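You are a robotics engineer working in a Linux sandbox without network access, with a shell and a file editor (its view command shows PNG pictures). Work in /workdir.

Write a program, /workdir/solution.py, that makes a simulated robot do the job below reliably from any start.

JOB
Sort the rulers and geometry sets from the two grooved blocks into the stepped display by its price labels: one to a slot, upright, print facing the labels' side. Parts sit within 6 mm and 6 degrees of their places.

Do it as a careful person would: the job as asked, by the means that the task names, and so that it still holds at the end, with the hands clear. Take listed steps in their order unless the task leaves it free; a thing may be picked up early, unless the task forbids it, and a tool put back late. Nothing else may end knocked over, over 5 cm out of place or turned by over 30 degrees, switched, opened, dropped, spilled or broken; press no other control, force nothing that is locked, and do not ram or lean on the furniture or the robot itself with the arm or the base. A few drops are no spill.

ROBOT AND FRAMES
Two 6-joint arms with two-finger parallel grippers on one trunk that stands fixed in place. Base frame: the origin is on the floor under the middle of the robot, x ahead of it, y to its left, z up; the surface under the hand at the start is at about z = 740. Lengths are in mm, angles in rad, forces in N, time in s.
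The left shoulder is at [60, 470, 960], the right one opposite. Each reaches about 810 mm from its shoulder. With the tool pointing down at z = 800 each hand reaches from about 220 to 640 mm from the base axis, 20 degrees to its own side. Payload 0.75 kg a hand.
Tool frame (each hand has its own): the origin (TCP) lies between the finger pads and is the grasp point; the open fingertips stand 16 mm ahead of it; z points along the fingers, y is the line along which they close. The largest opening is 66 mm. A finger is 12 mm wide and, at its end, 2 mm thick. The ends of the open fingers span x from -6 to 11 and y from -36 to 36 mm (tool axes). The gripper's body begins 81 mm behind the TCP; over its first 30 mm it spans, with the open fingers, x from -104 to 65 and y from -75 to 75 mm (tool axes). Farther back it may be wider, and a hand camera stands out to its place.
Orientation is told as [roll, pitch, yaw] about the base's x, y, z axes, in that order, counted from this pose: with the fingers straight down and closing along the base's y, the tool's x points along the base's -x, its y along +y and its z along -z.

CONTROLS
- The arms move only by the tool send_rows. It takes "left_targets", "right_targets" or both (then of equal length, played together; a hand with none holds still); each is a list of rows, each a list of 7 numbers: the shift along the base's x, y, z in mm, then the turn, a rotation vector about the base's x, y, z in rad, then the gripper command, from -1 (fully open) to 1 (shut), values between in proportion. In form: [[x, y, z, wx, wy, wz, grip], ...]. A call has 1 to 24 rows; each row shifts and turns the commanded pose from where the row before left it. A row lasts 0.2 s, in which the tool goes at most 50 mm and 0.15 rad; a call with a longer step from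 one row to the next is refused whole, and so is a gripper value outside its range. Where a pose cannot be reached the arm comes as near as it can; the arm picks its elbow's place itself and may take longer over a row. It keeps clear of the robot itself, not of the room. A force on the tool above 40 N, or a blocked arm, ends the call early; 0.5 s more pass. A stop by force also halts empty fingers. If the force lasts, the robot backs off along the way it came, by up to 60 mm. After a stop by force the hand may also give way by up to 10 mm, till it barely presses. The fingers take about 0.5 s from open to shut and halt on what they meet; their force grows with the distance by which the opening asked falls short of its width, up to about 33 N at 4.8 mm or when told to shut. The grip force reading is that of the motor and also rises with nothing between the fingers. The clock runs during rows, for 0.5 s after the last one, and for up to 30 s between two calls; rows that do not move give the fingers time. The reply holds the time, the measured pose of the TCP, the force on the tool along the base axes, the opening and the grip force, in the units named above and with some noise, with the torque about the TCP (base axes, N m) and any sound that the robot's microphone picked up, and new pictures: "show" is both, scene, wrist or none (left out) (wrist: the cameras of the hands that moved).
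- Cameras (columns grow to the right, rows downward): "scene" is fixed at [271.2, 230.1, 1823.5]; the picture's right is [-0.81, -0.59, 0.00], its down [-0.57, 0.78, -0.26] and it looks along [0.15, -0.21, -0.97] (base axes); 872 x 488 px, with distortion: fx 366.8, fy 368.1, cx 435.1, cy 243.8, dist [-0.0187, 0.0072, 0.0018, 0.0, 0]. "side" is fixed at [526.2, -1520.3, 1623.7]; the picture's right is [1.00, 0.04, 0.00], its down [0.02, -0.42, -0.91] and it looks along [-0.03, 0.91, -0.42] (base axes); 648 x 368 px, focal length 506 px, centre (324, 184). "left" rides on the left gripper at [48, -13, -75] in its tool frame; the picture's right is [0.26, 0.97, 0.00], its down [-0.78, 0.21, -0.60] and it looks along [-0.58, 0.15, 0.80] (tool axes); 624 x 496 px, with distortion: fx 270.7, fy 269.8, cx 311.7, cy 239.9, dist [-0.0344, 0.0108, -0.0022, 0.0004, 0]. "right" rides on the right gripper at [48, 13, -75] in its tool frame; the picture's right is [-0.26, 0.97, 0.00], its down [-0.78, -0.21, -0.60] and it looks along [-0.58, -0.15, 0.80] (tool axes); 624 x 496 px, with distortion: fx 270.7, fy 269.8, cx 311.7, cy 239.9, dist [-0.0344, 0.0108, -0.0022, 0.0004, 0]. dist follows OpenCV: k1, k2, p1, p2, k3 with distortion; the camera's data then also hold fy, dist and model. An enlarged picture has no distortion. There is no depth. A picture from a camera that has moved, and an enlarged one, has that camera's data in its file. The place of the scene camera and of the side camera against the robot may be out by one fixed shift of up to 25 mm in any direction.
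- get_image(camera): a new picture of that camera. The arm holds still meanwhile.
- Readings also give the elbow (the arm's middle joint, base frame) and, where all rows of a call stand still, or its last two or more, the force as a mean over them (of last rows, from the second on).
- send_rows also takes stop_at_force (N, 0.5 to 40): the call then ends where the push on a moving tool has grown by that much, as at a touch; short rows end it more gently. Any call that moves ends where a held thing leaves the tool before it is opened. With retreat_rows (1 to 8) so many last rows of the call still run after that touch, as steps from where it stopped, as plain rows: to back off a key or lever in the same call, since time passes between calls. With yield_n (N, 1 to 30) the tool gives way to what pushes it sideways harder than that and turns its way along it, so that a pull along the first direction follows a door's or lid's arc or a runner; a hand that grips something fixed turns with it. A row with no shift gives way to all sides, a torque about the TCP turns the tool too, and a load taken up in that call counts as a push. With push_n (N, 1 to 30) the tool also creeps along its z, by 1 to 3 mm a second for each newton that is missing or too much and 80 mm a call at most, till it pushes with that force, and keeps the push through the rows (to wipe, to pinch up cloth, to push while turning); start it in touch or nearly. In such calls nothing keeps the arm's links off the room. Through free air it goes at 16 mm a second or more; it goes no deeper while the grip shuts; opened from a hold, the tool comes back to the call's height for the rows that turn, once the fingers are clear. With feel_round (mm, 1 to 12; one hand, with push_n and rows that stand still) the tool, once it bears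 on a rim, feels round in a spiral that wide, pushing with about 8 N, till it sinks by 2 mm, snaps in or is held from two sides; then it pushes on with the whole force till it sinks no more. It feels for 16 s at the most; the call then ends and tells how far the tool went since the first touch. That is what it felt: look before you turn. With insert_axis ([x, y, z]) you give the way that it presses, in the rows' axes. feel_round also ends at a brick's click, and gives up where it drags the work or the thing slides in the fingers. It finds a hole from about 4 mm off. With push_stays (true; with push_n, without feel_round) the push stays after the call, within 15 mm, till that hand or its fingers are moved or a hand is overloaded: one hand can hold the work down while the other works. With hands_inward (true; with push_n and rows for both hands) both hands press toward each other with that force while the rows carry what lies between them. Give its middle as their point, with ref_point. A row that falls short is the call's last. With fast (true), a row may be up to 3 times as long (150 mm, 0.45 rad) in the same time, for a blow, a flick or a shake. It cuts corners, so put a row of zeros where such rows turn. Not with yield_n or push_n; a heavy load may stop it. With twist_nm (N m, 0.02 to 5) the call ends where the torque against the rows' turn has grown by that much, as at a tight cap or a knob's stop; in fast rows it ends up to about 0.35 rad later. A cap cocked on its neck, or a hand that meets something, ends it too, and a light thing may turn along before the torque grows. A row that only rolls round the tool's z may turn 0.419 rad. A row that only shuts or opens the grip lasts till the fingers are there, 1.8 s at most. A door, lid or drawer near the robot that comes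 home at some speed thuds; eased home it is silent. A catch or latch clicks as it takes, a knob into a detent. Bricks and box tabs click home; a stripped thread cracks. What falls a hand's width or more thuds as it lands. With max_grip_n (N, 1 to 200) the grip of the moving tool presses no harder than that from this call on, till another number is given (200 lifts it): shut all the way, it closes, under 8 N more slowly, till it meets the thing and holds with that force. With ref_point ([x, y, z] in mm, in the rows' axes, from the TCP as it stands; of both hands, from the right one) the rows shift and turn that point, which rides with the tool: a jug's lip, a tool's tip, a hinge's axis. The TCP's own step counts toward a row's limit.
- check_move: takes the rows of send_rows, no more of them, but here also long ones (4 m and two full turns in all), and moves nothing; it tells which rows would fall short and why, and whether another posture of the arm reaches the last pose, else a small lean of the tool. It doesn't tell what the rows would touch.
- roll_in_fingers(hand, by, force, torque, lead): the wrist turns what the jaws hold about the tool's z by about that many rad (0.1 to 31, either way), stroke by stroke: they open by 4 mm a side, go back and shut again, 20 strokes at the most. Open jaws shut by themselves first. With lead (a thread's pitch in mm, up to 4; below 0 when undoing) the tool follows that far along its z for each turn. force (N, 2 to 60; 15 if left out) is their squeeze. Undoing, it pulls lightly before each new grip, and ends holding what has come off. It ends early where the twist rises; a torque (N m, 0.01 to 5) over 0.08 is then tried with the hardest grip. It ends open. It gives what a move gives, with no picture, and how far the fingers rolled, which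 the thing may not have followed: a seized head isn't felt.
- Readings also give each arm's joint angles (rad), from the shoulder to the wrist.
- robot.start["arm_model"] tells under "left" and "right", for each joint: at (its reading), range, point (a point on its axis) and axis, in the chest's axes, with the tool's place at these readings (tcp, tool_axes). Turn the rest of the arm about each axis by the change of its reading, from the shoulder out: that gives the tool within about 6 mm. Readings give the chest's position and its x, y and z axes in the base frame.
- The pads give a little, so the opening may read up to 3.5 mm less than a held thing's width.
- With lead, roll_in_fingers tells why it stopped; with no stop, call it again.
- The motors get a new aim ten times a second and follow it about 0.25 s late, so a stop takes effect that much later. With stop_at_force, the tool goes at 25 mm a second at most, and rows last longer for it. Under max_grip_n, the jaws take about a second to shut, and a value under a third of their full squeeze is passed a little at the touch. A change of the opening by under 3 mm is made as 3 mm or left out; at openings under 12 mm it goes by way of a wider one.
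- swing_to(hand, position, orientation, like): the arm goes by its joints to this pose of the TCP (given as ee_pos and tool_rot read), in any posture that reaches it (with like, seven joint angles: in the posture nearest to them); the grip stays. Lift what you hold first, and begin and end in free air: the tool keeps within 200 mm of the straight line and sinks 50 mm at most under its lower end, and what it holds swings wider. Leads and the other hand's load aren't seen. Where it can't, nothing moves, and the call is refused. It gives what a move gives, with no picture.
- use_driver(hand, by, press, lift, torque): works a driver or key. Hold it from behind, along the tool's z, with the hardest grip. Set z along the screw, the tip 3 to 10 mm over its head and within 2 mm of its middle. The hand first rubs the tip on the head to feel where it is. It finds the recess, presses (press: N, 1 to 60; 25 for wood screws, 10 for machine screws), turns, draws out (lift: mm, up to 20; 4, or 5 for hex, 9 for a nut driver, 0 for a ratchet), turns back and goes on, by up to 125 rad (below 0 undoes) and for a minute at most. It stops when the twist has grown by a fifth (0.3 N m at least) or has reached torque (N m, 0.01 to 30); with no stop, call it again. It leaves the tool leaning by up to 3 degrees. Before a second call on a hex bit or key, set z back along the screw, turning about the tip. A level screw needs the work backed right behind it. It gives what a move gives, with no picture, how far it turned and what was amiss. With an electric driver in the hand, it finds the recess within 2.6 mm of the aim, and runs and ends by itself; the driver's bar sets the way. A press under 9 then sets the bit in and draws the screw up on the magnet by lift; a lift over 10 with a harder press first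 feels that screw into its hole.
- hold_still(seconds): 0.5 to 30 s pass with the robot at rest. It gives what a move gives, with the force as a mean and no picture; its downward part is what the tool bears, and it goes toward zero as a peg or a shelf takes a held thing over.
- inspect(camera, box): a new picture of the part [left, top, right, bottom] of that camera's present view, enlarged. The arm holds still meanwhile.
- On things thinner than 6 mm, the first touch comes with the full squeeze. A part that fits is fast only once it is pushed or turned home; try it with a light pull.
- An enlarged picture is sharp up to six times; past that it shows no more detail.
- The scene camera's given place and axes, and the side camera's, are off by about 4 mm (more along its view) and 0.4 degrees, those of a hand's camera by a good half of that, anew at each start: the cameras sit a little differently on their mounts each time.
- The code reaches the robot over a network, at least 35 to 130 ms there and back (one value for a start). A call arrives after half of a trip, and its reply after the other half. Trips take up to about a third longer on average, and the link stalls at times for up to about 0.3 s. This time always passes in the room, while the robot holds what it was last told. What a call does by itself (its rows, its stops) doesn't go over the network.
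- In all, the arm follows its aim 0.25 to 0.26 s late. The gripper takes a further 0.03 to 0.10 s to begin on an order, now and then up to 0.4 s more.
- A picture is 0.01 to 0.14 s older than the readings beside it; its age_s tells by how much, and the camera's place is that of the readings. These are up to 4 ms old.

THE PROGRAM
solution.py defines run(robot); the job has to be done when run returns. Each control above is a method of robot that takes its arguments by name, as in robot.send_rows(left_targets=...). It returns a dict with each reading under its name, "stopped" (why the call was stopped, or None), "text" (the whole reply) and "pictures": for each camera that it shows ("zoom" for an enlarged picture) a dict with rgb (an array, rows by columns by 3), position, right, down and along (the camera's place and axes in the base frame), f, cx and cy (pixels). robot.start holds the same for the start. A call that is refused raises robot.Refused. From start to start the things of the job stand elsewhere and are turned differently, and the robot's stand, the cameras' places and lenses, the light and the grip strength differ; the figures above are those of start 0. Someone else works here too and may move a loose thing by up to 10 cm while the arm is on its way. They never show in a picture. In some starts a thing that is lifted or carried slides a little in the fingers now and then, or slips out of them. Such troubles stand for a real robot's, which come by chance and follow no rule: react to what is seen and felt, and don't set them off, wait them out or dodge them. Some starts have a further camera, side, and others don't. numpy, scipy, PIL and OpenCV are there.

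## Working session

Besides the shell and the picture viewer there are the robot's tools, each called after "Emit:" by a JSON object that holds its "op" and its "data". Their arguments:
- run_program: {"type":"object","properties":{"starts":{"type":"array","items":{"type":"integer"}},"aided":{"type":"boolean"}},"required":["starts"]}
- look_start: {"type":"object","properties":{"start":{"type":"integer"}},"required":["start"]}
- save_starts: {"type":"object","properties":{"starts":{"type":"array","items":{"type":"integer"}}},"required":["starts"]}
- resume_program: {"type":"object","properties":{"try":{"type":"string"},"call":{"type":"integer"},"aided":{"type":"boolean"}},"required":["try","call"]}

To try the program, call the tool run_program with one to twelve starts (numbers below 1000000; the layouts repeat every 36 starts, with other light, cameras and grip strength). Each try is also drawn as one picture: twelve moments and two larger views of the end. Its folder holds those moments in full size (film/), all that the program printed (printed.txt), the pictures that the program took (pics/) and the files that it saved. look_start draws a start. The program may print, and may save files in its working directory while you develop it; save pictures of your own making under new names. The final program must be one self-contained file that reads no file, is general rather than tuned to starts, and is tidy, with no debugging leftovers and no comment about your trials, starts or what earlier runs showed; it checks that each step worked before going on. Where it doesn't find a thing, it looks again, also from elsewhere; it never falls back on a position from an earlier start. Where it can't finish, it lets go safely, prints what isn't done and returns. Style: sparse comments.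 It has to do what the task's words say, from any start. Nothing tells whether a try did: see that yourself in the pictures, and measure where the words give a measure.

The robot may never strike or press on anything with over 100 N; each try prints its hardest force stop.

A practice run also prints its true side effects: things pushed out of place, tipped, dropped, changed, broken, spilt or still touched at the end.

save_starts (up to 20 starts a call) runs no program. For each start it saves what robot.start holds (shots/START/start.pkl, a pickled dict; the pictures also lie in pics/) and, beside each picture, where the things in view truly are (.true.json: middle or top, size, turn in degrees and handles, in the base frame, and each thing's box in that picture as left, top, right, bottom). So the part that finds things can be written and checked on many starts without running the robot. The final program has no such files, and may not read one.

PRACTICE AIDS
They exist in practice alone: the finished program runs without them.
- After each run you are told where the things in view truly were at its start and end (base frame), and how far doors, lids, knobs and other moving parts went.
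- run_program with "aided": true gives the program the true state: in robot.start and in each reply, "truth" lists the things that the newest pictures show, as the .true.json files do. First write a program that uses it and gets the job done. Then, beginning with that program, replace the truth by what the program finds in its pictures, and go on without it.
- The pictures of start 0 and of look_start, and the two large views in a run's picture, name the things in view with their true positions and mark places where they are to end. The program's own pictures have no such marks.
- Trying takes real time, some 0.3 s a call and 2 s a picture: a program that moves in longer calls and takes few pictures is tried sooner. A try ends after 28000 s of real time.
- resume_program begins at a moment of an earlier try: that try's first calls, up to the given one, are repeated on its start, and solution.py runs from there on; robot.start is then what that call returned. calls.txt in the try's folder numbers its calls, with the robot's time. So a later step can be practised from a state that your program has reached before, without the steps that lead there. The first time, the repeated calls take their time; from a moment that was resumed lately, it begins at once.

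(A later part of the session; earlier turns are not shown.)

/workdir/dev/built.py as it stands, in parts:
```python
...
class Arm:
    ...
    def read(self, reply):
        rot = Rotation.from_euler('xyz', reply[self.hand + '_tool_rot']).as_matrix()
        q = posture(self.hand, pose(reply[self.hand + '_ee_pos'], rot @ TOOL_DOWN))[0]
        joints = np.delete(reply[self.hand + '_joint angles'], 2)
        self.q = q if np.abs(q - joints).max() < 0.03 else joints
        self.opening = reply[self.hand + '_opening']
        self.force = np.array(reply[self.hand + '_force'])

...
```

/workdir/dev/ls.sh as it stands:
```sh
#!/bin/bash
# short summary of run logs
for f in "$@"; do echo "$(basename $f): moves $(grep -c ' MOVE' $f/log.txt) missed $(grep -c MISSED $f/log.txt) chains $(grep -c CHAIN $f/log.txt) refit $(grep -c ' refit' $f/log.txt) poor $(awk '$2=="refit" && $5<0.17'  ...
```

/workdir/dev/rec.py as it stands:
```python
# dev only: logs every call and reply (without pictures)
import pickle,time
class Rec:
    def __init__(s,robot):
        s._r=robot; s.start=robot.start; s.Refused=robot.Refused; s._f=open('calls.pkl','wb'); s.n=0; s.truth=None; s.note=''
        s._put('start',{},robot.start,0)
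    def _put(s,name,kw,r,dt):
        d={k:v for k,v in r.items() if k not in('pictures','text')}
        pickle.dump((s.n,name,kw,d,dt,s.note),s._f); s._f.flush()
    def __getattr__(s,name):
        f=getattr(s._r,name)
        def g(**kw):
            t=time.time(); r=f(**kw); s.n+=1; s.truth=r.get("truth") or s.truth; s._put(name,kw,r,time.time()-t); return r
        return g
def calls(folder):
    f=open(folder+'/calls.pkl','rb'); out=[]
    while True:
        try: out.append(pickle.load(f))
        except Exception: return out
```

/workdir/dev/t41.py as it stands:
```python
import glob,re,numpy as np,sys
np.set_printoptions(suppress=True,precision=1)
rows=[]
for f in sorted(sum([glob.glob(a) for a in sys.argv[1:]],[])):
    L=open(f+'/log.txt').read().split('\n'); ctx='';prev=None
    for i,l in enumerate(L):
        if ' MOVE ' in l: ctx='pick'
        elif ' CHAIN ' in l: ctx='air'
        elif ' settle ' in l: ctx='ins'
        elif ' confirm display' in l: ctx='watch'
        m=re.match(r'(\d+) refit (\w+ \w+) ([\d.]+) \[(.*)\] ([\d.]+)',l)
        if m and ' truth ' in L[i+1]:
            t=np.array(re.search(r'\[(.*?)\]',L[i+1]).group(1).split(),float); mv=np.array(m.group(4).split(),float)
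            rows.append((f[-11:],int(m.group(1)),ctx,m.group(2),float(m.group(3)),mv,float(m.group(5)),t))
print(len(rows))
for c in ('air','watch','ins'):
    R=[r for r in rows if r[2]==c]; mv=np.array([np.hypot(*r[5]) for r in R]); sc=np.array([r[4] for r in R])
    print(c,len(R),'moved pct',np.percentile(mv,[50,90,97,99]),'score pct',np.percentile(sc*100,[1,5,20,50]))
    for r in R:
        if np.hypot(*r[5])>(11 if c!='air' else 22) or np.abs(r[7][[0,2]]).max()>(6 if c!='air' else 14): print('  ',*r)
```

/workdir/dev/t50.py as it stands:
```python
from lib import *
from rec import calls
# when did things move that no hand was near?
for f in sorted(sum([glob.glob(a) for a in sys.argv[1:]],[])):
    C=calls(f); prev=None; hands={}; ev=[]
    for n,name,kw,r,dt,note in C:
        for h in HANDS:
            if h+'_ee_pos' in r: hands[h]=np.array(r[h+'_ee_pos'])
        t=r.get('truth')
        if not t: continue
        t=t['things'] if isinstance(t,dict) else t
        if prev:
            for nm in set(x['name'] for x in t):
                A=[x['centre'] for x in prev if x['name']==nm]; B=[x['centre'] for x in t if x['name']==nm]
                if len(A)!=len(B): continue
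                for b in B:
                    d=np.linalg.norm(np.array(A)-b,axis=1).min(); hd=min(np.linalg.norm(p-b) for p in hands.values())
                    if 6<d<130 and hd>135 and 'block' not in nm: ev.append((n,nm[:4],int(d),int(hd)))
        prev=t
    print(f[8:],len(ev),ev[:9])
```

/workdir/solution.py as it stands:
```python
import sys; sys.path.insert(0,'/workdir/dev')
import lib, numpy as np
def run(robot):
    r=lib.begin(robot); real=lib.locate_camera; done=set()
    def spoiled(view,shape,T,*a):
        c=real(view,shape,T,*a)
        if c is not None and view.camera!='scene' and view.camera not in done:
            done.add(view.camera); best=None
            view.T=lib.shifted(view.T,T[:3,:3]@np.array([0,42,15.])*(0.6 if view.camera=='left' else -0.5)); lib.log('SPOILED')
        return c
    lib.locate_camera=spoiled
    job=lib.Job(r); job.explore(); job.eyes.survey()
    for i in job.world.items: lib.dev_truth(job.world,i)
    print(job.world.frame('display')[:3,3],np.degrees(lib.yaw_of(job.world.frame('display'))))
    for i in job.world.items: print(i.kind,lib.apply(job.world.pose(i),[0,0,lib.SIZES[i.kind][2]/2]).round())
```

```bash
cd /workdir/runs && for f in 022*/log.txt; do echo $f; awk '$2=="SPOILED"{printf "SPOILED "} $2=="surprise"{printf "s%s ",$3} $2=="match" && $3!="scene"{print $1,$3,$4,$5,$6,$7,$8}' $f | head -32; done
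```

```text
022_start14415/log.txt
s0 s0 s0 SPOILED s9 11 left display True 30.9 (1.0, 376)
s38 13 left display False 10.4 (0.9974025974025974, 384)
s10 15 left display True 19.4 (0.9933993399339934, 301)
s22 17 left display True 9.3 (0.9667590027700831, 349)
s8 20 left display True 6.2 (1.0, 390)
s3 22 left display True 3.7 (1.0, 345)
s4 24 left display True 1.6 (0.9973753280839895, 380)
SPOILED s5 28 right display True 31.6 (0.9503916449086162, 364)
s7 31 right display True 11.3 (0.9974025974025974, 384)
34 right display False 4.7 (0.4015544041450777, 155)
s20 36 right display True 11.7 (0.9820051413881749, 382)
s11 39 right display True 11.1 (0.9946666666666667, 373)
s17 42 right display True 5.1 (0.994269340974212, 347)
s2 44 right display True 2.9 (0.9682080924855492, 335)
s8 46 right display True 1.9 (0.9937694704049844, 319)
s0 s0 s0 s3 52 left left block True 2.3 (0.6184738955823293,
s2 54 left left block True 1.1 (0.6569037656903766,
s2 57 left left block True 1.7 (0.7196652719665272,
s1 59 left left block True 0.8 (0.604,
s3 62 left left block True 0.9 (0.5862068965517241,
s3 64 left left block True 0.8 (0.6144578313253012,
s1 66 left right block True 1.9 (0.6440677966101694,
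s3 68 left right block True 1.4 (0.70042194092827,
s6 72 right right block True 1.4 (0.5983263598326359,
s3 75 right right block True 2.0 (0.7754237288135594,
s6 78 right right block True 1.6 (0.6172248803827751,
s1 81 right right block True 1.4 (0.5401785714285714,
s2 83 right right block True 0.8 (0.5870445344129555,
s3 85 right right block True 0.7 (0.6192468619246861,
s2 87 right left block True 1.6 (0.7405857740585774,
s2 90 right left block True 1.2 (0.6610878661087866,
022_start2018/log.txt
s0 s0 s0 SPOILED s13 11 left display True 29.2 (1.0, 263)
s123 13 left display False 12.5 (1.0, 330)
s24 15 left display True 19.5 (0.9941002949852508, 337)
s20 17 left display True 8.7 (1.0, 329)
s2 20 left display True 8.6 (0.9879518072289156, 328)
s2 23 left display True 2.8 (0.9805825242718447, 303)
s2 25 left display True 1.2 (0.9968553459119497, 317)
s1 28 left display True 1.6 (1.0, 345)
s1 30 left display True 0.7 (1.0, 325)
s1 32 left display True 1.7 (0.993103448275862, 288)
SPOILED s19 36 right display True 28.6 (1.0, 326)
s59 39 right display False 9.4 (0.975975975975976, 325)
s14 41 right display True 16.1 (0.9970059880239521, 333)
s9 44 right display True 8.5 (1.0, 344)
s4 46 right display True 4.1 (1.0, 340)
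s1 49 right display True 2.4 (0.9655172413793104, 308)
s0 51 right display True 1.3 (1.0, 302)
s1 53 right display True 1.0 (1.0, 310)
s0 s0 s0 s1 60 left left block True 2.1 (0.6553191489361702,
s1 62 left left block True 1.4 (0.6349206349206349,
s1 65 left left block True 1.3 (0.6443514644351465,
s0 67 left left block True 0.8 (0.6150793650793651,
s1 69 left left block True 0.8 (0.6485355648535565,
s1 71 left left block True 0.7 (0.6261261261261262,
s1 73 left right block True 1.8 (0.7071129707112971,
s2 76 left right block True 1.2 (0.7456896551724138,
s0 80 right right block True 1.5 (0.5601659751037344,
s1 83 right right block True 2.7 (0.7754237288135594,
s2 85 right right block True 1.0 (0.602510460251046,
s1 87 right right block True 0.9 (0.6919831223628692,
s11 89 right right block True 1.1 (0.5879828326180258,
s0 92 right right block True 1.0 (0.5109170305676856,
```

```bash
cd /workdir && cp dev/stub_job.txt solution.py && cat solution.py && python -c "
import random; random.seed(5)
print([36*random.randrange(10,27000)+L for L in (15,5,10,12,22,25,0,3,14,21,8,11)])"
```

```text
import sys; sys.path.insert(0,'/workdir/dev')
import lib
def run(robot): lib.run(lib.begin(robot))
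[735171, 301685, 875386, 423300, 938398, 814849, 873144, 769503, 625622, 34581, 549620, 915707]
```

Emit:
{"op": "run_program", "data": {"starts": [735171,301685,875386,423300,938398,814849,873144,769503,625622,34581,549620,915707], "aided": false}}

```text
start 735171: the program ran to its end; ended at 1470 s after 928 calls; force stops 0; side effects: none; picture: runs/023_start735171/film.png
truly, at the start (base frame, mm): stepped display middle [441.0, 10.0, 788.0], turned -129.0 degrees; long ruler middle [569.0, -252.0, 867.0], turned -90.0 degrees; short ruler middle [515.0, -259.0, 842.0], turned -90.0 degrees; long ruler middle [517.0, -369.0, 867.0], turned -90.0 degrees; short ruler middle [411.0, -364.0, 842.0], turned 90.0 degrees; violet ruler middle [412.0, -274.0, 848.0], turned -90.0 degrees; geometry set middle [565.0, -348.0, 855.0], turned -90.0 degrees; long ruler middle [591.0, 394.0, 867.0], turned -61.0 degrees; short ruler middle [558.0, 342.0, 842.0], turned -61.0 degrees; violet ruler middle [551.0, 464.0, 848.0], turned -61.0 degrees; geometry set middle [461.0, -289.0, 855.0], turned 90.0 degrees; long ruler middle [509.0, 435.0, 867.0], turned 119.0 degrees; short ruler middle [419.0, 379.0, 842.0], turned -61.0 degrees; violet ruler middle [465.0, 296.0, 848.0], turned 119.0 degrees; geometry set middle [501.0, 333.0, 855.0], turned -61.0 degrees; grooved block middle [506.0, 370.0, 762.0], turned -61.0 degrees
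truly, at the end (base frame, mm): stepped display middle [406.0, 22.0, 788.0], turned -115.0 degrees; long ruler middle [484.0, 140.0, 896.0], turned -115.0 degrees; short ruler middle [490.0, 53.0, 886.0], turned -115.0 degrees; long ruler middle [523.0, 123.0, 911.0], turned -115.0 degrees; short ruler middle [376.0, 106.0, 841.0], turned -115.0 degrees; violet ruler middle [460.0, -17.0, 892.0], turned -115.0 degrees; geometry set middle [338.0, -74.0, 869.0], turned -115.0 degrees; long ruler middle [446.0, 158.0, 881.0], turned -115.0 degrees; short ruler middle [415.0, 89.0, 856.0], turned -115.0 degrees; violet ruler middle [384.0, 20.0, 862.0], turned -115.0 degrees; geometry set middle [416.0, -111.0, 899.0], turned -115.0 degrees; long ruler middle [409.0, 177.0, 866.0], turned -115.0 degrees; short ruler middle [452.0, 71.0, 871.0], turned -115.0 degrees; violet ruler middle [420.0, 1.0, 877.0], turned -115.0 degrees; geometry set middle [376.0, -92.0, 884.0], turned -115.0 degrees
14 of 14 slots are filled.

start 301685: the simulator could not run this start; take another

start 875386: the program ran to its end; ended at 1486 s after 944 calls; force stops 0; side effects: none; picture: runs/023_start875386/film.png
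truly, at the start (base frame, mm): stepped display middle [493.0, 64.0, 788.0], turned -97.0 degrees; long ruler middle [515.0, -265.0, 867.0], turned -111.0 degrees; short ruler middle [462.0, -252.0, 842.0], turned -111.0 degrees; long ruler middle [424.0, -355.0, 867.0], turned -111.0 degrees; short ruler middle [327.0, -312.0, 842.0], turned 69.0 degrees; violet ruler middle [360.0, -228.0, 848.0], turned -111.0 degrees; geometry set middle [476.0, -353.0, 855.0], turned -111.0 degrees; long ruler middle [462.0, 369.0, 867.0], turned -88.0 degrees; short ruler middle [409.0, 337.0, 842.0], turned -88.0 degrees; violet ruler middle [458.0, 449.0, 848.0], turned -88.0 degrees; geometry set middle [400.0, -260.0, 855.0], turned 69.0 degrees; long ruler middle [408.0, 442.0, 867.0], turned 92.0 degrees; short ruler middle [302.0, 433.0, 842.0], turned -88.0 degrees; violet ruler middle [306.0, 338.0, 848.0], turned 92.0 degrees; geometry set middle [354.0, 355.0, 855.0], turned -88.0 degrees; grooved block middle [375.0, 386.0, 762.0], turned -88.0 degrees
truly, at the end (base frame, mm): stepped display middle [493.0, 64.0, 788.0], turned -97.0 degrees; long ruler middle [571.0, 195.0, 911.0], turned -96.0 degrees; short ruler middle [523.0, 124.0, 871.0], turned -97.0 degrees; long ruler middle [446.0, 211.0, 866.0], turned -96.0 degrees; short ruler middle [563.0, 120.0, 886.0], turned -97.0 degrees; violet ruler middle [513.0, 49.0, 877.0], turned -97.0 degrees; geometry set middle [542.0, -58.0, 899.0], turned -97.0 degrees; long ruler middle [486.0, 206.0, 881.0], turned -97.0 degrees; short ruler middle [479.0, 131.0, 856.0], turned -97.0 degrees; violet ruler middle [555.0, 45.0, 892.0], turned -97.0 degrees; geometry set middle [458.0, -50.0, 869.0], turned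 -97.0 degrees; long ruler middle [530.0, 201.0, 896.0], turned -96.0 degrees; short ruler middle [438.0, 135.0, 841.0], turned -97.0 degrees; violet ruler middle [470.0, 54.0, 862.0], turned -96.0 degrees; geometry set middle [501.0, -53.0, 884.0], turned -97.0 degrees
14 of 14 slots are filled.

start 423300: the program ran to its end; ended at 1470 s after 980 calls; force stops 0; side effects: none; picture: runs/023_start423300/film.png
truly, at the start (base frame, mm): stepped display middle [457.0, 104.0, 788.0], turned -171.0 degrees; long ruler middle [478.0, -132.0, 867.0], turned -102.0 degrees; short ruler middle [424.0, -127.0, 842.0], turned -102.0 degrees; long ruler middle [402.0, -235.0, 867.0], turned -102.0 degrees; short ruler middle [300.0, -208.0, 842.0], turned 78.0 degrees; violet ruler middle [319.0, -120.0, 848.0], turned -102.0 degrees; geometry set middle [453.0, -225.0, 855.0], turned -102.0 degrees; long ruler middle [571.0, 427.0, 867.0], turned -55.0 degrees; short ruler middle [543.0, 372.0, 842.0], turned -55.0 degrees; violet ruler middle [524.0, 492.0, 848.0], turned -55.0 degrees; geometry set middle [364.0, -145.0, 855.0], turned 78.0 degrees; long ruler middle [485.0, 459.0, 867.0], turned 125.0 degrees; short ruler middle [401.0, 395.0, 842.0], turned -55.0 degrees; violet ruler middle [455.0, 317.0, 848.0], turned 125.0 degrees; geometry set middle [487.0, 357.0, 855.0], turned -55.0 degrees; grooved block middle [381.0, -174.0, 762.0], turned -102.0 degrees
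truly, at the end (base frame, mm): stepped display middle [457.0, 104.0, 788.0], turned -171.0 degrees; long ruler middle [605.0, 65.0, 911.0], turned -171.0 degrees; short ruler middle [529.0, 51.0, 886.0], turned -171.0 degrees; long ruler middle [584.0, 185.0, 866.0], turned -171.0 degrees; short ruler middle [522.0, 93.0, 871.0], turned -171.0 degrees; violet ruler middle [454.0, 39.0, 892.0], turned -171.0 degrees; geometry set middle [345.0, 64.0, 884.0], turned -170.0 degrees; long ruler middle [591.0, 148.0, 881.0], turned -171.0 degrees; short ruler middle [515.0, 135.0, 856.0], turned -171.0 degrees; violet ruler middle [440.0, 123.0, 862.0], turned -171.0 degrees; geometry set middle [339.0, 106.0, 869.0], turned -171.0 degrees; long ruler middle [598.0, 109.0, 896.0], turned -171.0 degrees; short ruler middle [509.0, 176.0, 841.0], turned -171.0 degrees; violet ruler middle [448.0, 81.0, 877.0], turned -171.0 degrees; geometry set middle [351.0, 22.0, 899.0], turned -171.0 degrees; grooved block middle [381.0, -174.0, 762.0], turned -102.0 degrees
14 of 14 slots are filled.

start 938398: the program ran to its end; ended at 1350 s after 910 calls; force stops 0; side effects: none; picture: runs/023_start938398/film.png
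truly, at the start (base frame, mm): stepped display middle [457.0, 159.0, 788.0], turned -179.0 degrees; long ruler middle [457.0, -122.0, 867.0], turned -60.0 degrees; short ruler middle [414.0, -155.0, 842.0], turned -60.0 degrees; long ruler middle [470.0, -249.0, 867.0], turned -60.0 degrees; short ruler middle [375.0, -297.0, 842.0], turned 120.0 degrees; violet ruler middle [331.0, -219.0, 848.0], turned -60.0 degrees; geometry set middle [501.0, -208.0, 855.0], turned -60.0 degrees; long ruler middle [524.0, 404.0, 867.0], turned -70.0 degrees; short ruler middle [484.0, 357.0, 842.0], turned -70.0 degrees; violet ruler middle [495.0, 479.0, 848.0], turned -70.0 degrees; geometry set middle [381.0, -208.0, 855.0], turned 120.0 degrees; long ruler middle [449.0, 456.0, 867.0], turned 110.0 degrees; short ruler middle [352.0, 414.0, 842.0], turned -70.0 degrees; violet ruler middle [385.0, 326.0, 848.0], turned 110.0 degrees; geometry set middle [426.0, 357.0, 855.0], turned -70.0 degrees; grooved block middle [437.0, 393.0, 762.0], turned -70.0 degrees
truly, at the end (base frame, mm): stepped display middle [457.0, 159.0, 788.0], turned -179.0 degrees; long ruler middle [599.0, 98.0, 911.0], turned -179.0 degrees; short ruler middle [523.0, 100.0, 886.0], turned -179.0 degrees; long ruler middle [597.0, 142.0, 896.0], turned -179.0 degrees; short ruler middle [521.0, 140.0, 871.0], turned -179.0 degrees; violet ruler middle [446.0, 96.0, 892.0], turned -179.0 degrees; geometry set middle [341.0, 136.0, 884.0], turned -179.0 degrees; long ruler middle [595.0, 225.0, 866.0], turned -179.0 degrees; short ruler middle [520.0, 182.0, 856.0], turned -179.0 degrees; violet ruler middle [444.0, 178.0, 862.0], turned -179.0 degrees; geometry set middle [343.0, 95.0, 899.0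], turned -179.0 degrees; long ruler middle [597.0, 186.0, 881.0], turned -179.0 degrees; short ruler middle [519.0, 224.0, 841.0], turned -179.0 degrees; violet ruler middle [445.0, 139.0, 877.0], turned -179.0 degrees; geometry set middle [340.0, 178.0, 869.0], turned -179.0 degrees
14 of 14 slots are filled.

start 814849: the program ran to its end; ended at 1487 s after 934 calls; force stops 0; side effects: none; picture: runs/023_start814849/film.png
truly, at the start (base frame, mm): stepped display middle [493.0, 27.0, 788.0], turned -87.0 degrees; long ruler middle [603.0, -322.0, 867.0], turned -108.0 degrees; short ruler middle [550.0, -312.0, 842.0], turned -108.0 degrees; long ruler middle [518.0, -417.0, 867.0], turned -108.0 degrees; short ruler middle [418.0, -380.0, 842.0], turned 72.0 degrees; violet ruler middle [447.0, -294.0, 848.0], turned -108.0 degrees; geometry set middle [569.0, -412.0, 855.0], turned -108.0 degrees; long ruler middle [568.0, 330.0, 867.0], turned -93.0 degrees; short ruler middle [513.0, 303.0, 842.0], turned -93.0 degrees; violet ruler middle [571.0, 410.0, 848.0], turned -93.0 degrees; geometry set middle [489.0, -324.0, 855.0], turned 72.0 degrees; long ruler middle [521.0, 408.0, 867.0], turned 87.0 degrees; short ruler middle [414.0, 409.0, 842.0], turned -93.0 degrees; violet ruler middle [410.0, 314.0, 848.0], turned 87.0 degrees; geometry set middle [459.0, 326.0, 855.0], turned -93.0 degrees; grooved block middle [484.0, 355.0, 762.0], turned -93.0 degrees
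truly, at the end (base frame, mm): stepped display middle [493.0, 27.0, 788.0], turned -87.0 degrees; long ruler middle [506.0, 168.0, 896.0], turned -87.0 degrees; short ruler middle [551.0, 95.0, 886.0], turned -87.0 degrees; long ruler middle [422.0, 163.0, 866.0], turned -87.0 degrees; short ruler middle [468.0, 90.0, 856.0], turned -87.0 degrees; violet ruler middle [515.0, 17.0, 877.0], turned -87.0 degrees; geometry set middle [563.0, -84.0, 899.0], turned -87.0 degrees; long ruler middle [546.0, 170.0, 911.0], turned -86.0 degrees; short ruler middle [425.0, 88.0, 841.0], turned -87.0 degrees; violet ruler middle [473.0, 14.0, 862.0], turned -86.0 degrees; geometry set middle [479.0, -89.0, 869.0], turned -87.0 degrees; long ruler middle [462.0, 167.0, 881.0], turned -87.0 degrees; short ruler middle [510.0, 93.0, 871.0], turned -87.0 degrees; violet ruler middle [556.0, 19.0, 892.0], turned -87.0 degrees; geometry set middle [521.0, -87.0, 884.0], turned -87.0 degrees
14 of 14 slots are filled.

start 873144: the program ran to its end; ended at 1704 s after 1082 calls; force stops 1, the hardest at 40 N; side effects: none; picture: runs/023_start873144/film.png
truly, at the start (base frame, mm): stepped display middle [573.0, 28.0, 788.0], turned -88.0 degrees; long ruler middle [521.0, -232.0, 867.0], turned -65.0 degrees; short ruler middle [475.0, -261.0, 842.0], turned -65.0 degrees; long ruler middle [523.0, -360.0, 867.0], turned -65.0 degrees; short ruler middle [425.0, -400.0, 842.0], turned 115.0 degrees; violet ruler middle [387.0, -318.0, 848.0], turned -65.0 degrees; geometry set middle [557.0, -321.0, 855.0], turned -65.0 degrees; long ruler middle [496.0, 336.0, 867.0], turned -85.0 degrees; short ruler middle [445.0, 301.0, 842.0], turned -85.0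 degrees; violet ruler middle [488.0, 415.0, 848.0], turned -85.0 degrees; geometry set middle [438.0, -311.0, 855.0], turned 115.0 degrees; long ruler middle [438.0, 406.0, 867.0], turned 95.0 degrees; short ruler middle [333.0, 391.0, 842.0], turned -85.0 degrees; violet ruler middle [342.0, 297.0, 848.0], turned 95.0 degrees; geometry set middle [389.0, 316.0, 855.0], turned -85.0 degrees; header board middle [540.0, -906.0, 871.0], turned -82.0 degrees
truly, at the end (base frame, mm): stepped display middle [542.0, 51.0, 788.0], turned -66.0 degrees; long ruler middle [428.0, 155.0, 866.0], turned -66.0 degrees; short ruler middle [458.0, 85.0, 841.0], turned -66.0 degrees; long ruler middle [467.0, 171.0, 881.0], turned -66.0 degrees; short ruler middle [535.0, 118.0, 871.0], turned -66.0 degrees; violet ruler middle [565.0, 49.0, 877.0], turned -66.0 degrees; geometry set middle [569.0, -63.0, 869.0], turned -66.0 degrees; long ruler middle [507.0, 189.0, 896.0], turned -66.0 degrees; short ruler middle [496.0, 102.0, 856.0], turned -66.0 degrees; violet ruler middle [527.0, 33.0, 862.0], turned -66.0 degrees; geometry set middle [607.0, -47.0, 884.0], turned -66.0 degrees; long ruler middle [542.0, 205.0, 911.0], turned -66.0 degrees; short ruler middle [573.0, 135.0, 886.0], turned -66.0 degrees; violet ruler middle [603.0, 66.0, 892.0], turned -66.0 degrees; geometry set middle [646.0, -29.0, 899.0], turned -66.0 degrees
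14 of 14 slots are filled.

start 769503: the program ran to its end; ended at 1764 s after 1105 calls; force stops 0; side effects: none; picture: runs/023_start769503/film.png
truly, at the start (base frame, mm): stepped display middle [574.0, 115.0, 788.0], turned 59.0 degrees; long ruler middle [685.0, -233.0, 867.0], turned -113.0 degrees; short ruler middle [633.0, -218.0, 842.0], turned -113.0 degrees; long ruler middle [591.0, -320.0, 867.0], turned -113.0 degrees; short ruler middle [496.0, -273.0, 842.0], turned 67.0 degrees; violet ruler middle [531.0, -191.0, 848.0], turned -113.0 degrees; geometry set middle [643.0, -319.0, 855.0], turned -113.0 degrees; long ruler middle [581.0, 462.0, 867.0], turned -87.0 degrees; short ruler middle [529.0, 429.0, 842.0], turned -87.0 degrees; violet ruler middle [576.0, 542.0, 848.0], turned -87.0 degrees; geometry set middle [571.0, -224.0, 855.0], turned 67.0 degrees; long ruler middle [526.0, 534.0, 867.0], turned 93.0 degrees; short ruler middle [420.0, 524.0, 842.0], turned -87.0 degrees; violet ruler middle [425.0, 429.0, 848.0], turned 93.0 degrees; geometry set middle [474.0, 447.0, 855.0], turned -87.0 degrees; side panel middle [472.0, -830.0, 809.0], turned 8.0 degrees
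truly, at the end (base frame, mm): stepped display middle [547.0, 143.0, 788.0], turned 34.0 degrees; long ruler middle [442.0, 47.0, 881.0], turned 34.0 degrees; short ruler middle [481.0, 126.0, 871.0], turned 34.0 degrees; long ruler middle [467.0, 10.0, 866.0], turned 34.0 degrees; short ruler middle [530.0, 56.0, 841.0], turned 34.0 degrees; violet ruler middle [544.0, 167.0, 877.0], turned 34.0 degrees; geometry set middle [654.0, 192.0, 869.0], turned 34.0 degrees; long ruler middle [395.0, 119.0, 911.0], turned 34.0 degrees; short ruler middle [457.0, 159.0, 886.0], turned 34.0 degrees; violet ruler middle [522.0, 200.0, 892.0], turned 34.0 degrees; geometry set middle [630.0, 228.0, 884.0], turned 34.0 degrees; long ruler middle [418.0, 81.0, 896.0], turned 34.0 degrees; short ruler middle [506.0, 89.0, 856.0], turned 34.0 degrees; violet ruler middle [568.0, 133.0, 862.0], turned 34.0 degrees; geometry set middle [607.0, 261.0, 899.0], turned 34.0 degrees
14 of 14 slots are filled.

start 625622: the program ran to its end; ended at 1729 s after 1086 calls; force stops 0; side effects: none; picture: runs/023_start625622/film.png
truly, at the start (base frame, mm): stepped display middle [563.0, 65.0, 788.0], turned -101.0 degrees; long ruler middle [624.0, -217.0, 867.0], turned -95.0 degrees; short ruler middle [569.0, -219.0, 842.0], turned -95.0 degrees; long ruler middle [561.0, -329.0, 867.0], turned -95.0 degrees; short ruler middle [456.0, -314.0, 842.0], turned 85.0 degrees; violet ruler middle [465.0, -225.0, 848.0], turned -95.0 degrees; geometry set middle [611.0, -312.0, 855.0], turned -95.0 degrees; long ruler middle [551.0, 364.0, 867.0], turned -100.0 degrees; short ruler middle [492.0, 344.0, 842.0], turned -100.0 degrees; violet ruler middle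 [563.0, 443.0, 848.0], turned -100.0 degrees; geometry set middle [512.0, -244.0, 855.0], turned 85.0 degrees; long ruler middle [513.0, 447.0, 867.0], turned 80.0 degrees; short ruler middle [408.0, 461.0, 842.0], turned -100.0 degrees; violet ruler middle [391.0, 367.0, 848.0], turned 80.0 degrees; geometry set middle [442.0, 373.0, 855.0], turned -100.0 degrees; grooved block middle [470.0, 399.0, 762.0], turned -100.0 degrees
truly, at the end (base frame, mm): stepped display middle [536.0, 65.0, 788.0], turned -88.0 degrees; long ruler middle [510.0, 204.0, 881.0], turned -88.0 degrees; short ruler middle [513.0, 128.0, 856.0], turned -88.0 degrees; long ruler middle [555.0, 204.0, 896.0], turned -88.0 degrees; short ruler middle [471.0, 127.0, 841.0], turned -88.0 degrees; violet ruler middle [557.0, 54.0, 877.0], turned -88.0 degrees; geometry set middle [518.0, -53.0, 869.0], turned -88.0 degrees; long ruler middle [594.0, 206.0, 911.0], turned -88.0 degrees; short ruler middle [595.0, 131.0, 886.0], turned -88.0 degrees; violet ruler middle [515.0, 51.0, 862.0], turned -88.0 degrees; geometry set middle [563.0, -50.0, 884.0], turned -88.0 degrees; long ruler middle [469.0, 202.0, 866.0], turned -87.0 degrees; short ruler middle [554.0, 130.0, 871.0], turned -89.0 degrees; violet ruler middle [601.0, 55.0, 892.0], turned -88.0 degrees; geometry set middle [602.0, -49.0, 899.0], turned -88.0 degrees
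14 of 14 slots are filled.

start 34581: the program ran to its end; ended at 1903 s after 1195 calls; force stops 0; side effects: none; picture: runs/023_start34581/film.png
truly, at the start (base frame, mm): stepped display middle [503.0, 68.0, 788.0], turned 77.0 degrees; long ruler middle [553.0, -203.0, 867.0], turned -85.0 degrees; short ruler middle [500.0, -215.0, 842.0], turned -85.0 degrees; long ruler middle [512.0, -324.0, 867.0], turned -85.0 degrees; short ruler middle [406.0, -330.0, 842.0], turned 95.0 degrees; violet ruler middle [398.0, -240.0, 848.0], turned -85.0 degrees; geometry set middle [558.0, -299.0, 855.0], turned -85.0 degrees; long ruler middle [599.0, 483.0, 867.0], turned -54.0 degrees; short ruler middle [573.0, 427.0, 842.0], turned -54.0 degrees; violet ruler middle [551.0, 547.0, 848.0], turned -54.0 degrees; geometry set middle [449.0, -250.0, 855.0], turned 95.0 degrees; long ruler middle [513.0, 513.0, 867.0], turned 126.0 degrees; short ruler middle [430.0, 447.0, 842.0], turned -54.0 degrees; violet ruler middle [486.0, 371.0, 848.0], turned 126.0 degrees; geometry set middle [517.0, 411.0, 855.0], turned -54.0 degrees; header board middle [490.0, -856.0, 871.0], turned -82.0 degrees
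truly, at the end (base frame, mm): stepped display middle [503.0, 68.0, 788.0], turned 77.0 degrees; long ruler middle [494.0, -74.0, 881.0], turned 77.0 degrees; short ruler middle [508.0, 1.0, 856.0], turned 77.0 degrees; long ruler middle [531.0, -83.0, 866.0], turned 77.0 degrees; short ruler middle [549.0, -9.0, 841.0], turned 77.0 degrees; violet ruler middle [525.0, 74.0, 862.0], turned 76.0 degrees; geometry set middle [552.0, 176.0, 869.0], turned 77.0 degrees; long ruler middle [407.0, -54.0, 911.0], turned 77.0 degrees; short ruler middle [467.0, 10.0, 871.0], turned 77.0 degrees; violet ruler middle [444.0, 95.0, 892.0], turned 77.0 degrees; geometry set middle [468.0, 196.0, 899.0], turned 77.0 degrees; long ruler middle [450.0, -63.0, 896.0], turned 77.0 degrees; short ruler middle [425.0, 21.0, 886.0], turned 77.0 degrees; violet ruler middle [483.0, 85.0, 877.0], turned 77.0 degrees; geometry set middle [508.0, 184.0, 884.0], turned 77.0 degrees
14 of 14 slots are filled.

start 549620: the program ran to its end; ended at 1533 s after 935 calls; force stops 0; side effects: none; picture: runs/023_start549620/film.png
truly, at the start (base frame, mm): stepped display middle [539.0, 59.0, 788.0], turned -98.0 degrees; long ruler middle [665.0, -269.0, 867.0], turned -120.0 degrees; short ruler middle [615.0, -249.0, 842.0], turned -120.0 degrees; long ruler middle [562.0, -345.0, 867.0], turned -120.0 degrees; short ruler middle [472.0, -288.0, 842.0], turned 60.0 degrees; violet ruler middle [518.0, -210.0, 848.0], turned -120.0 degrees; geometry set middle [614.0, -350.0, 855.0], turned -120.0 degrees; long ruler middle [561.0, 343.0, 867.0], turned -94.0 degrees; short ruler middle [505.0, 317.0, 842.0], turned -94.0 degrees; violet ruler middle [565.0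, 423.0, 848.0], turned -94.0 degrees; geometry set middle [553.0, -247.0, 855.0], turned 60.0 degrees; long ruler middle [515.0, 421.0, 867.0], turned 86.0 degrees; short ruler middle [409.0, 424.0, 842.0], turned -94.0 degrees; violet ruler middle [402.0, 329.0, 848.0], turned 86.0 degrees; geometry set middle [452.0, 340.0, 855.0], turned -94.0 degrees; grooved block middle [560.0, -280.0, 762.0], turned -120.0 degrees
truly, at the end (base frame, mm): stepped display middle [503.0, 65.0, 788.0], turned -87.0 degrees; long ruler middle [517.0, 206.0, 896.0], turned -87.0 degrees; short ruler middle [563.0, 133.0, 886.0], turned -87.0 degrees; long ruler middle [433.0, 201.0, 866.0], turned -87.0 degrees; short ruler middle [521.0, 131.0, 871.0], turned -87.0 degrees; violet ruler middle [523.0, 55.0, 877.0], turned -87.0 degrees; geometry set middle [531.0, -49.0, 884.0], turned -87.0 degrees; long ruler middle [558.0, 209.0, 911.0], turned -87.0 degrees; short ruler middle [437.0, 127.0, 841.0], turned -87.0 degrees; violet ruler middle [483.0, 53.0, 862.0], turned -87.0 degrees; geometry set middle [573.0, -47.0, 899.0], turned -87.0 degrees; long ruler middle [475.0, 204.0, 881.0], turned -87.0 degrees; short ruler middle [479.0, 129.0, 856.0], turned -87.0 degrees; violet ruler middle [569.0, 58.0, 892.0], turned -87.0 degrees; geometry set middle [488.0, -51.0, 869.0], turned -87.0 degrees
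14 of 14 slots are filled.

start 915707: the program ran to its end; ended at 1604 s after 1024 calls; force stops 0; side effects: none; picture: runs/023_start915707/film.png
truly, at the start (base frame, mm): stepped display middle [529.0, 67.0, 788.0], turned -104.0 degrees; long ruler middle [543.0, -217.0, 867.0], turned -74.0 degrees; short ruler middle [493.0, -238.0, 842.0], turned -74.0 degrees; long ruler middle [525.0, -344.0, 867.0], turned -74.0 degrees; short ruler middle [422.0, -368.0, 842.0], turned 106.0 degrees; violet ruler middle [397.0, -281.0, 848.0], turned -74.0 degrees; geometry set middle [565.0, -310.0, 855.0], turned -74.0 degrees; long ruler middle [495.0, 391.0, 867.0], turned -105.0 degrees; short ruler middle [435.0, 375.0, 842.0], turned -105.0 degrees; violet ruler middle [513.0, 468.0, 848.0], turned -105.0 degrees; geometry set middle [449.0, -282.0, 855.0], turned 106.0 degrees; long ruler middle [463.0, 476.0, 867.0], turned 75.0 degrees; short ruler middle [359.0, 498.0, 842.0], turned -105.0 degrees; violet ruler middle [336.0, 406.0, 848.0], turned 75.0 degrees; geometry set middle [387.0, 408.0, 855.0], turned -105.0 degrees; header board middle [490.0, -857.0, 871.0], turned -82.0 degrees
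truly, at the end (base frame, mm): stepped display middle [489.0, 78.0, 788.0], turned -100.0 degrees; long ruler middle [534.0, 211.0, 896.0], turned -100.0 degrees; short ruler middle [436.0, 153.0, 841.0], turned -100.0 degrees; long ruler middle [576.0, 205.0, 911.0], turned -100.0 degrees; short ruler middle [562.0, 131.0, 886.0], turned -100.0 degrees; violet ruler middle [507.0, 64.0, 877.0], turned -100.0 degrees; geometry set middle [489.0, -39.0, 884.0], turned -100.0 degrees; long ruler middle [449.0, 228.0, 866.0], turned -100.0 degrees; short ruler middle [477.0, 146.0, 856.0], turned -100.0 degrees; violet ruler middle [466.0, 71.0, 862.0], turned -100.0 degrees; geometry set middle [530.0, -48.0, 899.0], turned -100.0 degrees; long ruler middle [489.0, 219.0, 881.0], turned -100.0 degrees; short ruler middle [520.0, 138.0, 871.0], turned -100.0 degrees; violet ruler middle [550.0, 55.0, 892.0], turned -100.0 degrees; geometry set middle [445.0, -31.0, 869.0], turned -100.0 degrees
14 of 14 slots are filled.
```

```bash
cd /workdir/dev && ./ls.sh ../runs/023_*; ls ../runs/023_start735171; grep -h "STOPPED" -B3 ../runs/023_start873144/log.txt | cut -c1-170; python t52.py 8 '../runs/023_*' 2>&1 | tail -30
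```

```text
023_start34581: moves 14 missed 10 chains 33 refit 77 poor 0 nomatch 0 faces 39 shoves 0 trouble 0 stop 0
023_start423300: moves 14 missed 7 chains 30 refit 68 poor 1 nomatch 0 faces 33 shoves 0 trouble 0 stop 0
023_start549620: moves 14 missed 2 chains 28 refit 60 poor 1 nomatch 0 faces 31 shoves 1 trouble 0 stop 0
023_start625622: moves 14 missed 3 chains 32 refit 66 poor 1 nomatch 0 faces 35 shoves 3 trouble 0 stop 0
023_start735171: moves 14 missed 3 chains 30 refit 67 poor 0 nomatch 0 faces 36 shoves 1 trouble 0 stop 0
023_start769503: moves 14 missed 4 chains 32 refit 69 poor 0 nomatch 0 faces 37 shoves 2 trouble 0 stop 0
023_start814849: moves 14 missed 7 chains 28 refit 67 poor 3 nomatch 0 faces 33 shoves 0 trouble 0 stop 0
023_start873144: moves 14 missed 8 chains 29 refit 67 poor 0 nomatch 0 faces 31 shoves 2 trouble 0 stop 1
023_start875386: moves 14 missed 2 chains 30 refit 61 poor 1 nomatch 0 faces 31 shoves 0 trouble 0 stop 0
023_start915707: moves 14 missed 9 chains 28 refit 68 poor 2 nomatch 0 faces 31 shoves 2 trouble 0 stop 0
023_start938398: moves 14 missed 0 chains 29 refit 58 poor 0 nomatch 0 faces 31 shoves 0 trouble 0 stop 0
calls.pkl
calls.txt
film
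film.png
log.txt
pics
printed.txt
solution.py
views.pkl
990 match right display True 1.1 (0.9556962025316456, 151)
991 refit violet ruler 0.49 [ 1. -3.] 0.0
992 drive left 2 [ 1.3 -0.2  3.9] [ -1.  13. -37.  -1.  23.   1.] -19 -26
993 STOPPED stopped in row 2 (left hand): the force on the tool passed its limit at 40 N (the readings are from after the stop); the commanded pose is now the measured on
023_start34581 137 | 1115l:17/19 fix13 -2 (122,5) ; 1171l:9/11 fix13 5 (128,15)
023_start423300 113 | 389l:10/12 fix11 5 (115,13) ; 533l:8/10 fix11 5 (115,11) ; 555l:11/15 geom10 7 (50,12) ; 842r:20/22 fix13 -6 (69,8)
023_start549620 124 | 119r:14/16 geom6 4 (146,9) ; 337l:15/17 fix11 3 (118,10) ; 444l:11/13 fix11 -8 (109,6) ; 487l:11/13 fix11 2 (78,11) ; 550l:9/11 fix12 2 (78,10) ; 777l:18/20 fix13 -0 (110,8)
023_start625622 145 | 125r:0/20 fix13 0 (7,147) ; 811l:18/20 fix13 -3 (130,10)
023_start735171 126 | 299l:2/4 long4 7 (24,10) ; 425r:16/19 fix13 1 (151,11) ; 531l:11/13 fix11 3 (115,10) ; 639l:2/4 fix12 7 (34,14)
023_start769503 143 | 903l:2/4 fix13 7 (29,11) ; 1080l:7/9 fix13 1 (37,7)
023_start814849 119 | 95l:11/13 fix12 -0 (126,7) ; 151r:12/14 fix13 5 (168,12) ; 475l:8/10 fix12 5 (137,16) ; 522l:17/19 fix11 6 (105,11) ; 711l:15/17 fix13 8 (111,11) ; 854l:15/17 fix10 5 (109,12)
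023_start873144 129 | 113l:0/19 fix13 4 (11,46) ; 118l:12/15 fix13 7 (101,18) ; 145l:0/17 fix13 7 (17,49) ; 498l:17/19 fix13 3 (125,16) ; 674l:15/17 fix13 6 (82,10) ; 786l:17/19 fix11 3 (118,10)
023_start875386 122 | 917l:20/22 fix11 1 (119,11)
023_start915707 121 | 585r:15/17 fix13 4 (55,8) ; 630l:12/14 fix11 -5 (114,5)
023_start938398 102 | 99l:12/14 fix10 2 (93,10) ; 308l:11/13 fix10 7 (112,13) ; 374l:16/18 fix13 -6 (117,10) ; 820l:14/16 fix13 7 (60,15)
```

```bash
cd /workdir/dev && cat t52.py | head -40; python t50.py '../runs/023_*' 2>&1 | tail -20; python t41.py '../runs/023_*' 2>&1 | tail -20
```

```text
from lib import *
from rec import calls
# least clearance along the rows of long moves, against the things that stand
for f in sorted(sum([glob.glob(a) for a in sys.argv[2:]],[])):
    C=calls(f); V=views(f); out=[]; lows=[]
    def rd(n,h):
        while h+'_ee_pos' not in C[n][3]: n-=1
        r=C[n][3]; return pose(r[h+'_ee_pos'],Rotation.from_euler('xyz',r[h+'_tool_rot']).as_matrix()@TOOL_DOWN),r[h+'_opening']
    for n,name,kw,r,dt,note in C:
        if name!='send_rows': continue
        h=list(kw)[0][:-8]; rows=np.array(kw[h+'_targets'])
        if len(rows)<4: continue
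        nxt=[v for v in V if v['n']>=n]; prv=[v for v in V if v['n']<n]
        if not nxt or not prv: continue
        d=nxt[0]
        if not d['items'] or not d['fixed']: continue
        off=posture(h,d['tools'][h])[0]-posture(h,rd(d['n'],h)[0])[0]
        I=[i for i in d['items'] if i[1] not in HANDS]; B=[item_box(k,T,0) for k,_,T,_ in I]+d['fixed']; names=[f'{i[0][:4]}{k}' for k,i in enumerate(I)]+[f'fix{k}' for k in range(len(d['fixed']))]
        T,o=rd(n-1,h); Ts=[T]
        for row in rows: Ts.append(pose(Ts[-1][:3,3]+row[:3],turn(row[3:6])@Ts[-1][:3,:3]))
        e=rd(n,h)[0][:3,3]-Ts[-1][:3,3]
        Ts=[shifted(T,e*k/len(rows)) for k,T in enumerate(Ts)]
        D=np.concatenate([between(a,b,[.25,.5,.75,1]) for a,b in zip(Ts,Ts[1:])])
        balls=hand_balls(h,max(o,3))
        for k,hold,T,_ in d['items']:
            if hold==h and o<6: balls=np.vstack([balls,item_balls(k,inverse(d['tools'][h])@T)])
        c,rr=arm_balls(h,posture(h,D)[0]+off,balls); g=box_gaps(c[:,:-3],rr[:-3],B); m=g.min(1); k=m.argmin()
        lows.append(m[k])
        if m[k]<min(m[0]-2,m[-1]-2,float(sys.argv[1])): out.append(f"{n}{h[0]}:{k//4}/{len(rows)} {names[g[k].argmin()]} {m[k]:.0f} ({m[0]:.0f},{m[-1]:.0f})")
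    print(f[8:],len(lows),'|',' ; '.join(out))
023_start34581 0 []
023_start423300 0 []
023_start549620 0 []
023_start625622 0 []
023_start735171 0 []
023_start769503 0 []
023_start814849 0 []
023_start873144 0 []
023_start875386 0 []
023_start915707 0 []
023_start938398 0 []
    return _quantile_unchecked(
        a, q, axis, out, overwrite_input, method, keepdims, weights)
    return _ureduce(a,
                    func=_quantile_ureduce_func,
    ...<5 lines>...
                    overwrite_input=overwrite_input,
                    method=method)
    r = func(a, **kwargs)
    result = _quantile(arr,
                       quantiles=q,
    ...<2 lines>...
                       out=out,
                       weights=wgt)
    slices_having_nans = np.isnan(arr[-1, ...])
                                  ~~~^^^^^^^^^
IndexError: index -1 is out of bounds for axis 0 with size 0
```

```bash
cd /workdir/dev && python build.py && cp built.py ../solution.py && cd .. && python -c "import ast;ast.parse(open('solution.py').read())" && grep -nE "log\(|open\(|pickle|truth|workdir|import " solution.py | grep -v "np.log" ; grep -nE "^\s*#" solution.py | grep -v "# -----"
```

```text
undefined set()
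unused []
unused attrs []
2458 lines; over 120: []
2:import copy
3:import functools
4:import itertools
5:from dataclasses import dataclass
7:import cv2
8:import numpy as np
9:from scipy.ndimage import gaussian_filter1d
10:from scipy.spatial.transform import Rotation
18:# An item's frame: origin in the middle of its foot, z up, print toward -y.
22:# The display's frame: origin under its middle, labels toward -y.
134:# The wrist always stays bent the same way, so that each pose has one posture.
137:# Nearer to its limits than this, a joint is under strain.
505:# The share of the edges in view that has to fit, after a narrow search and after a wide one.
577:    # The last unknown is how many pixels bright faces spill over their edges.
622:        # The rows look alike, so the fit is tried on the neighbouring ones too.
853:# Each kind as it looks from the front and from behind; the rulers' print shows through.
974:# Joint offsets, sag, the shoulder's place and the camera's mount.
1071:# A joint starts to move only when its command leads it by this much.
1075:# The opening shows any item but the violet ruler.
1275:        # How much better the print has fitted the way round that it is taken to be than the other way.
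1289:        # Whether it has to be found out anew what stands in the blocks.
1633:# How far from its middle a thing's weight rests on the table, on average.
2023:            # The farther off a fit lies, the better it has to be.
2231:        # The pads centre the item and square it up.
2328:        # The hand rises as it leaves, since it sags toward the tops of the neighbours.
```

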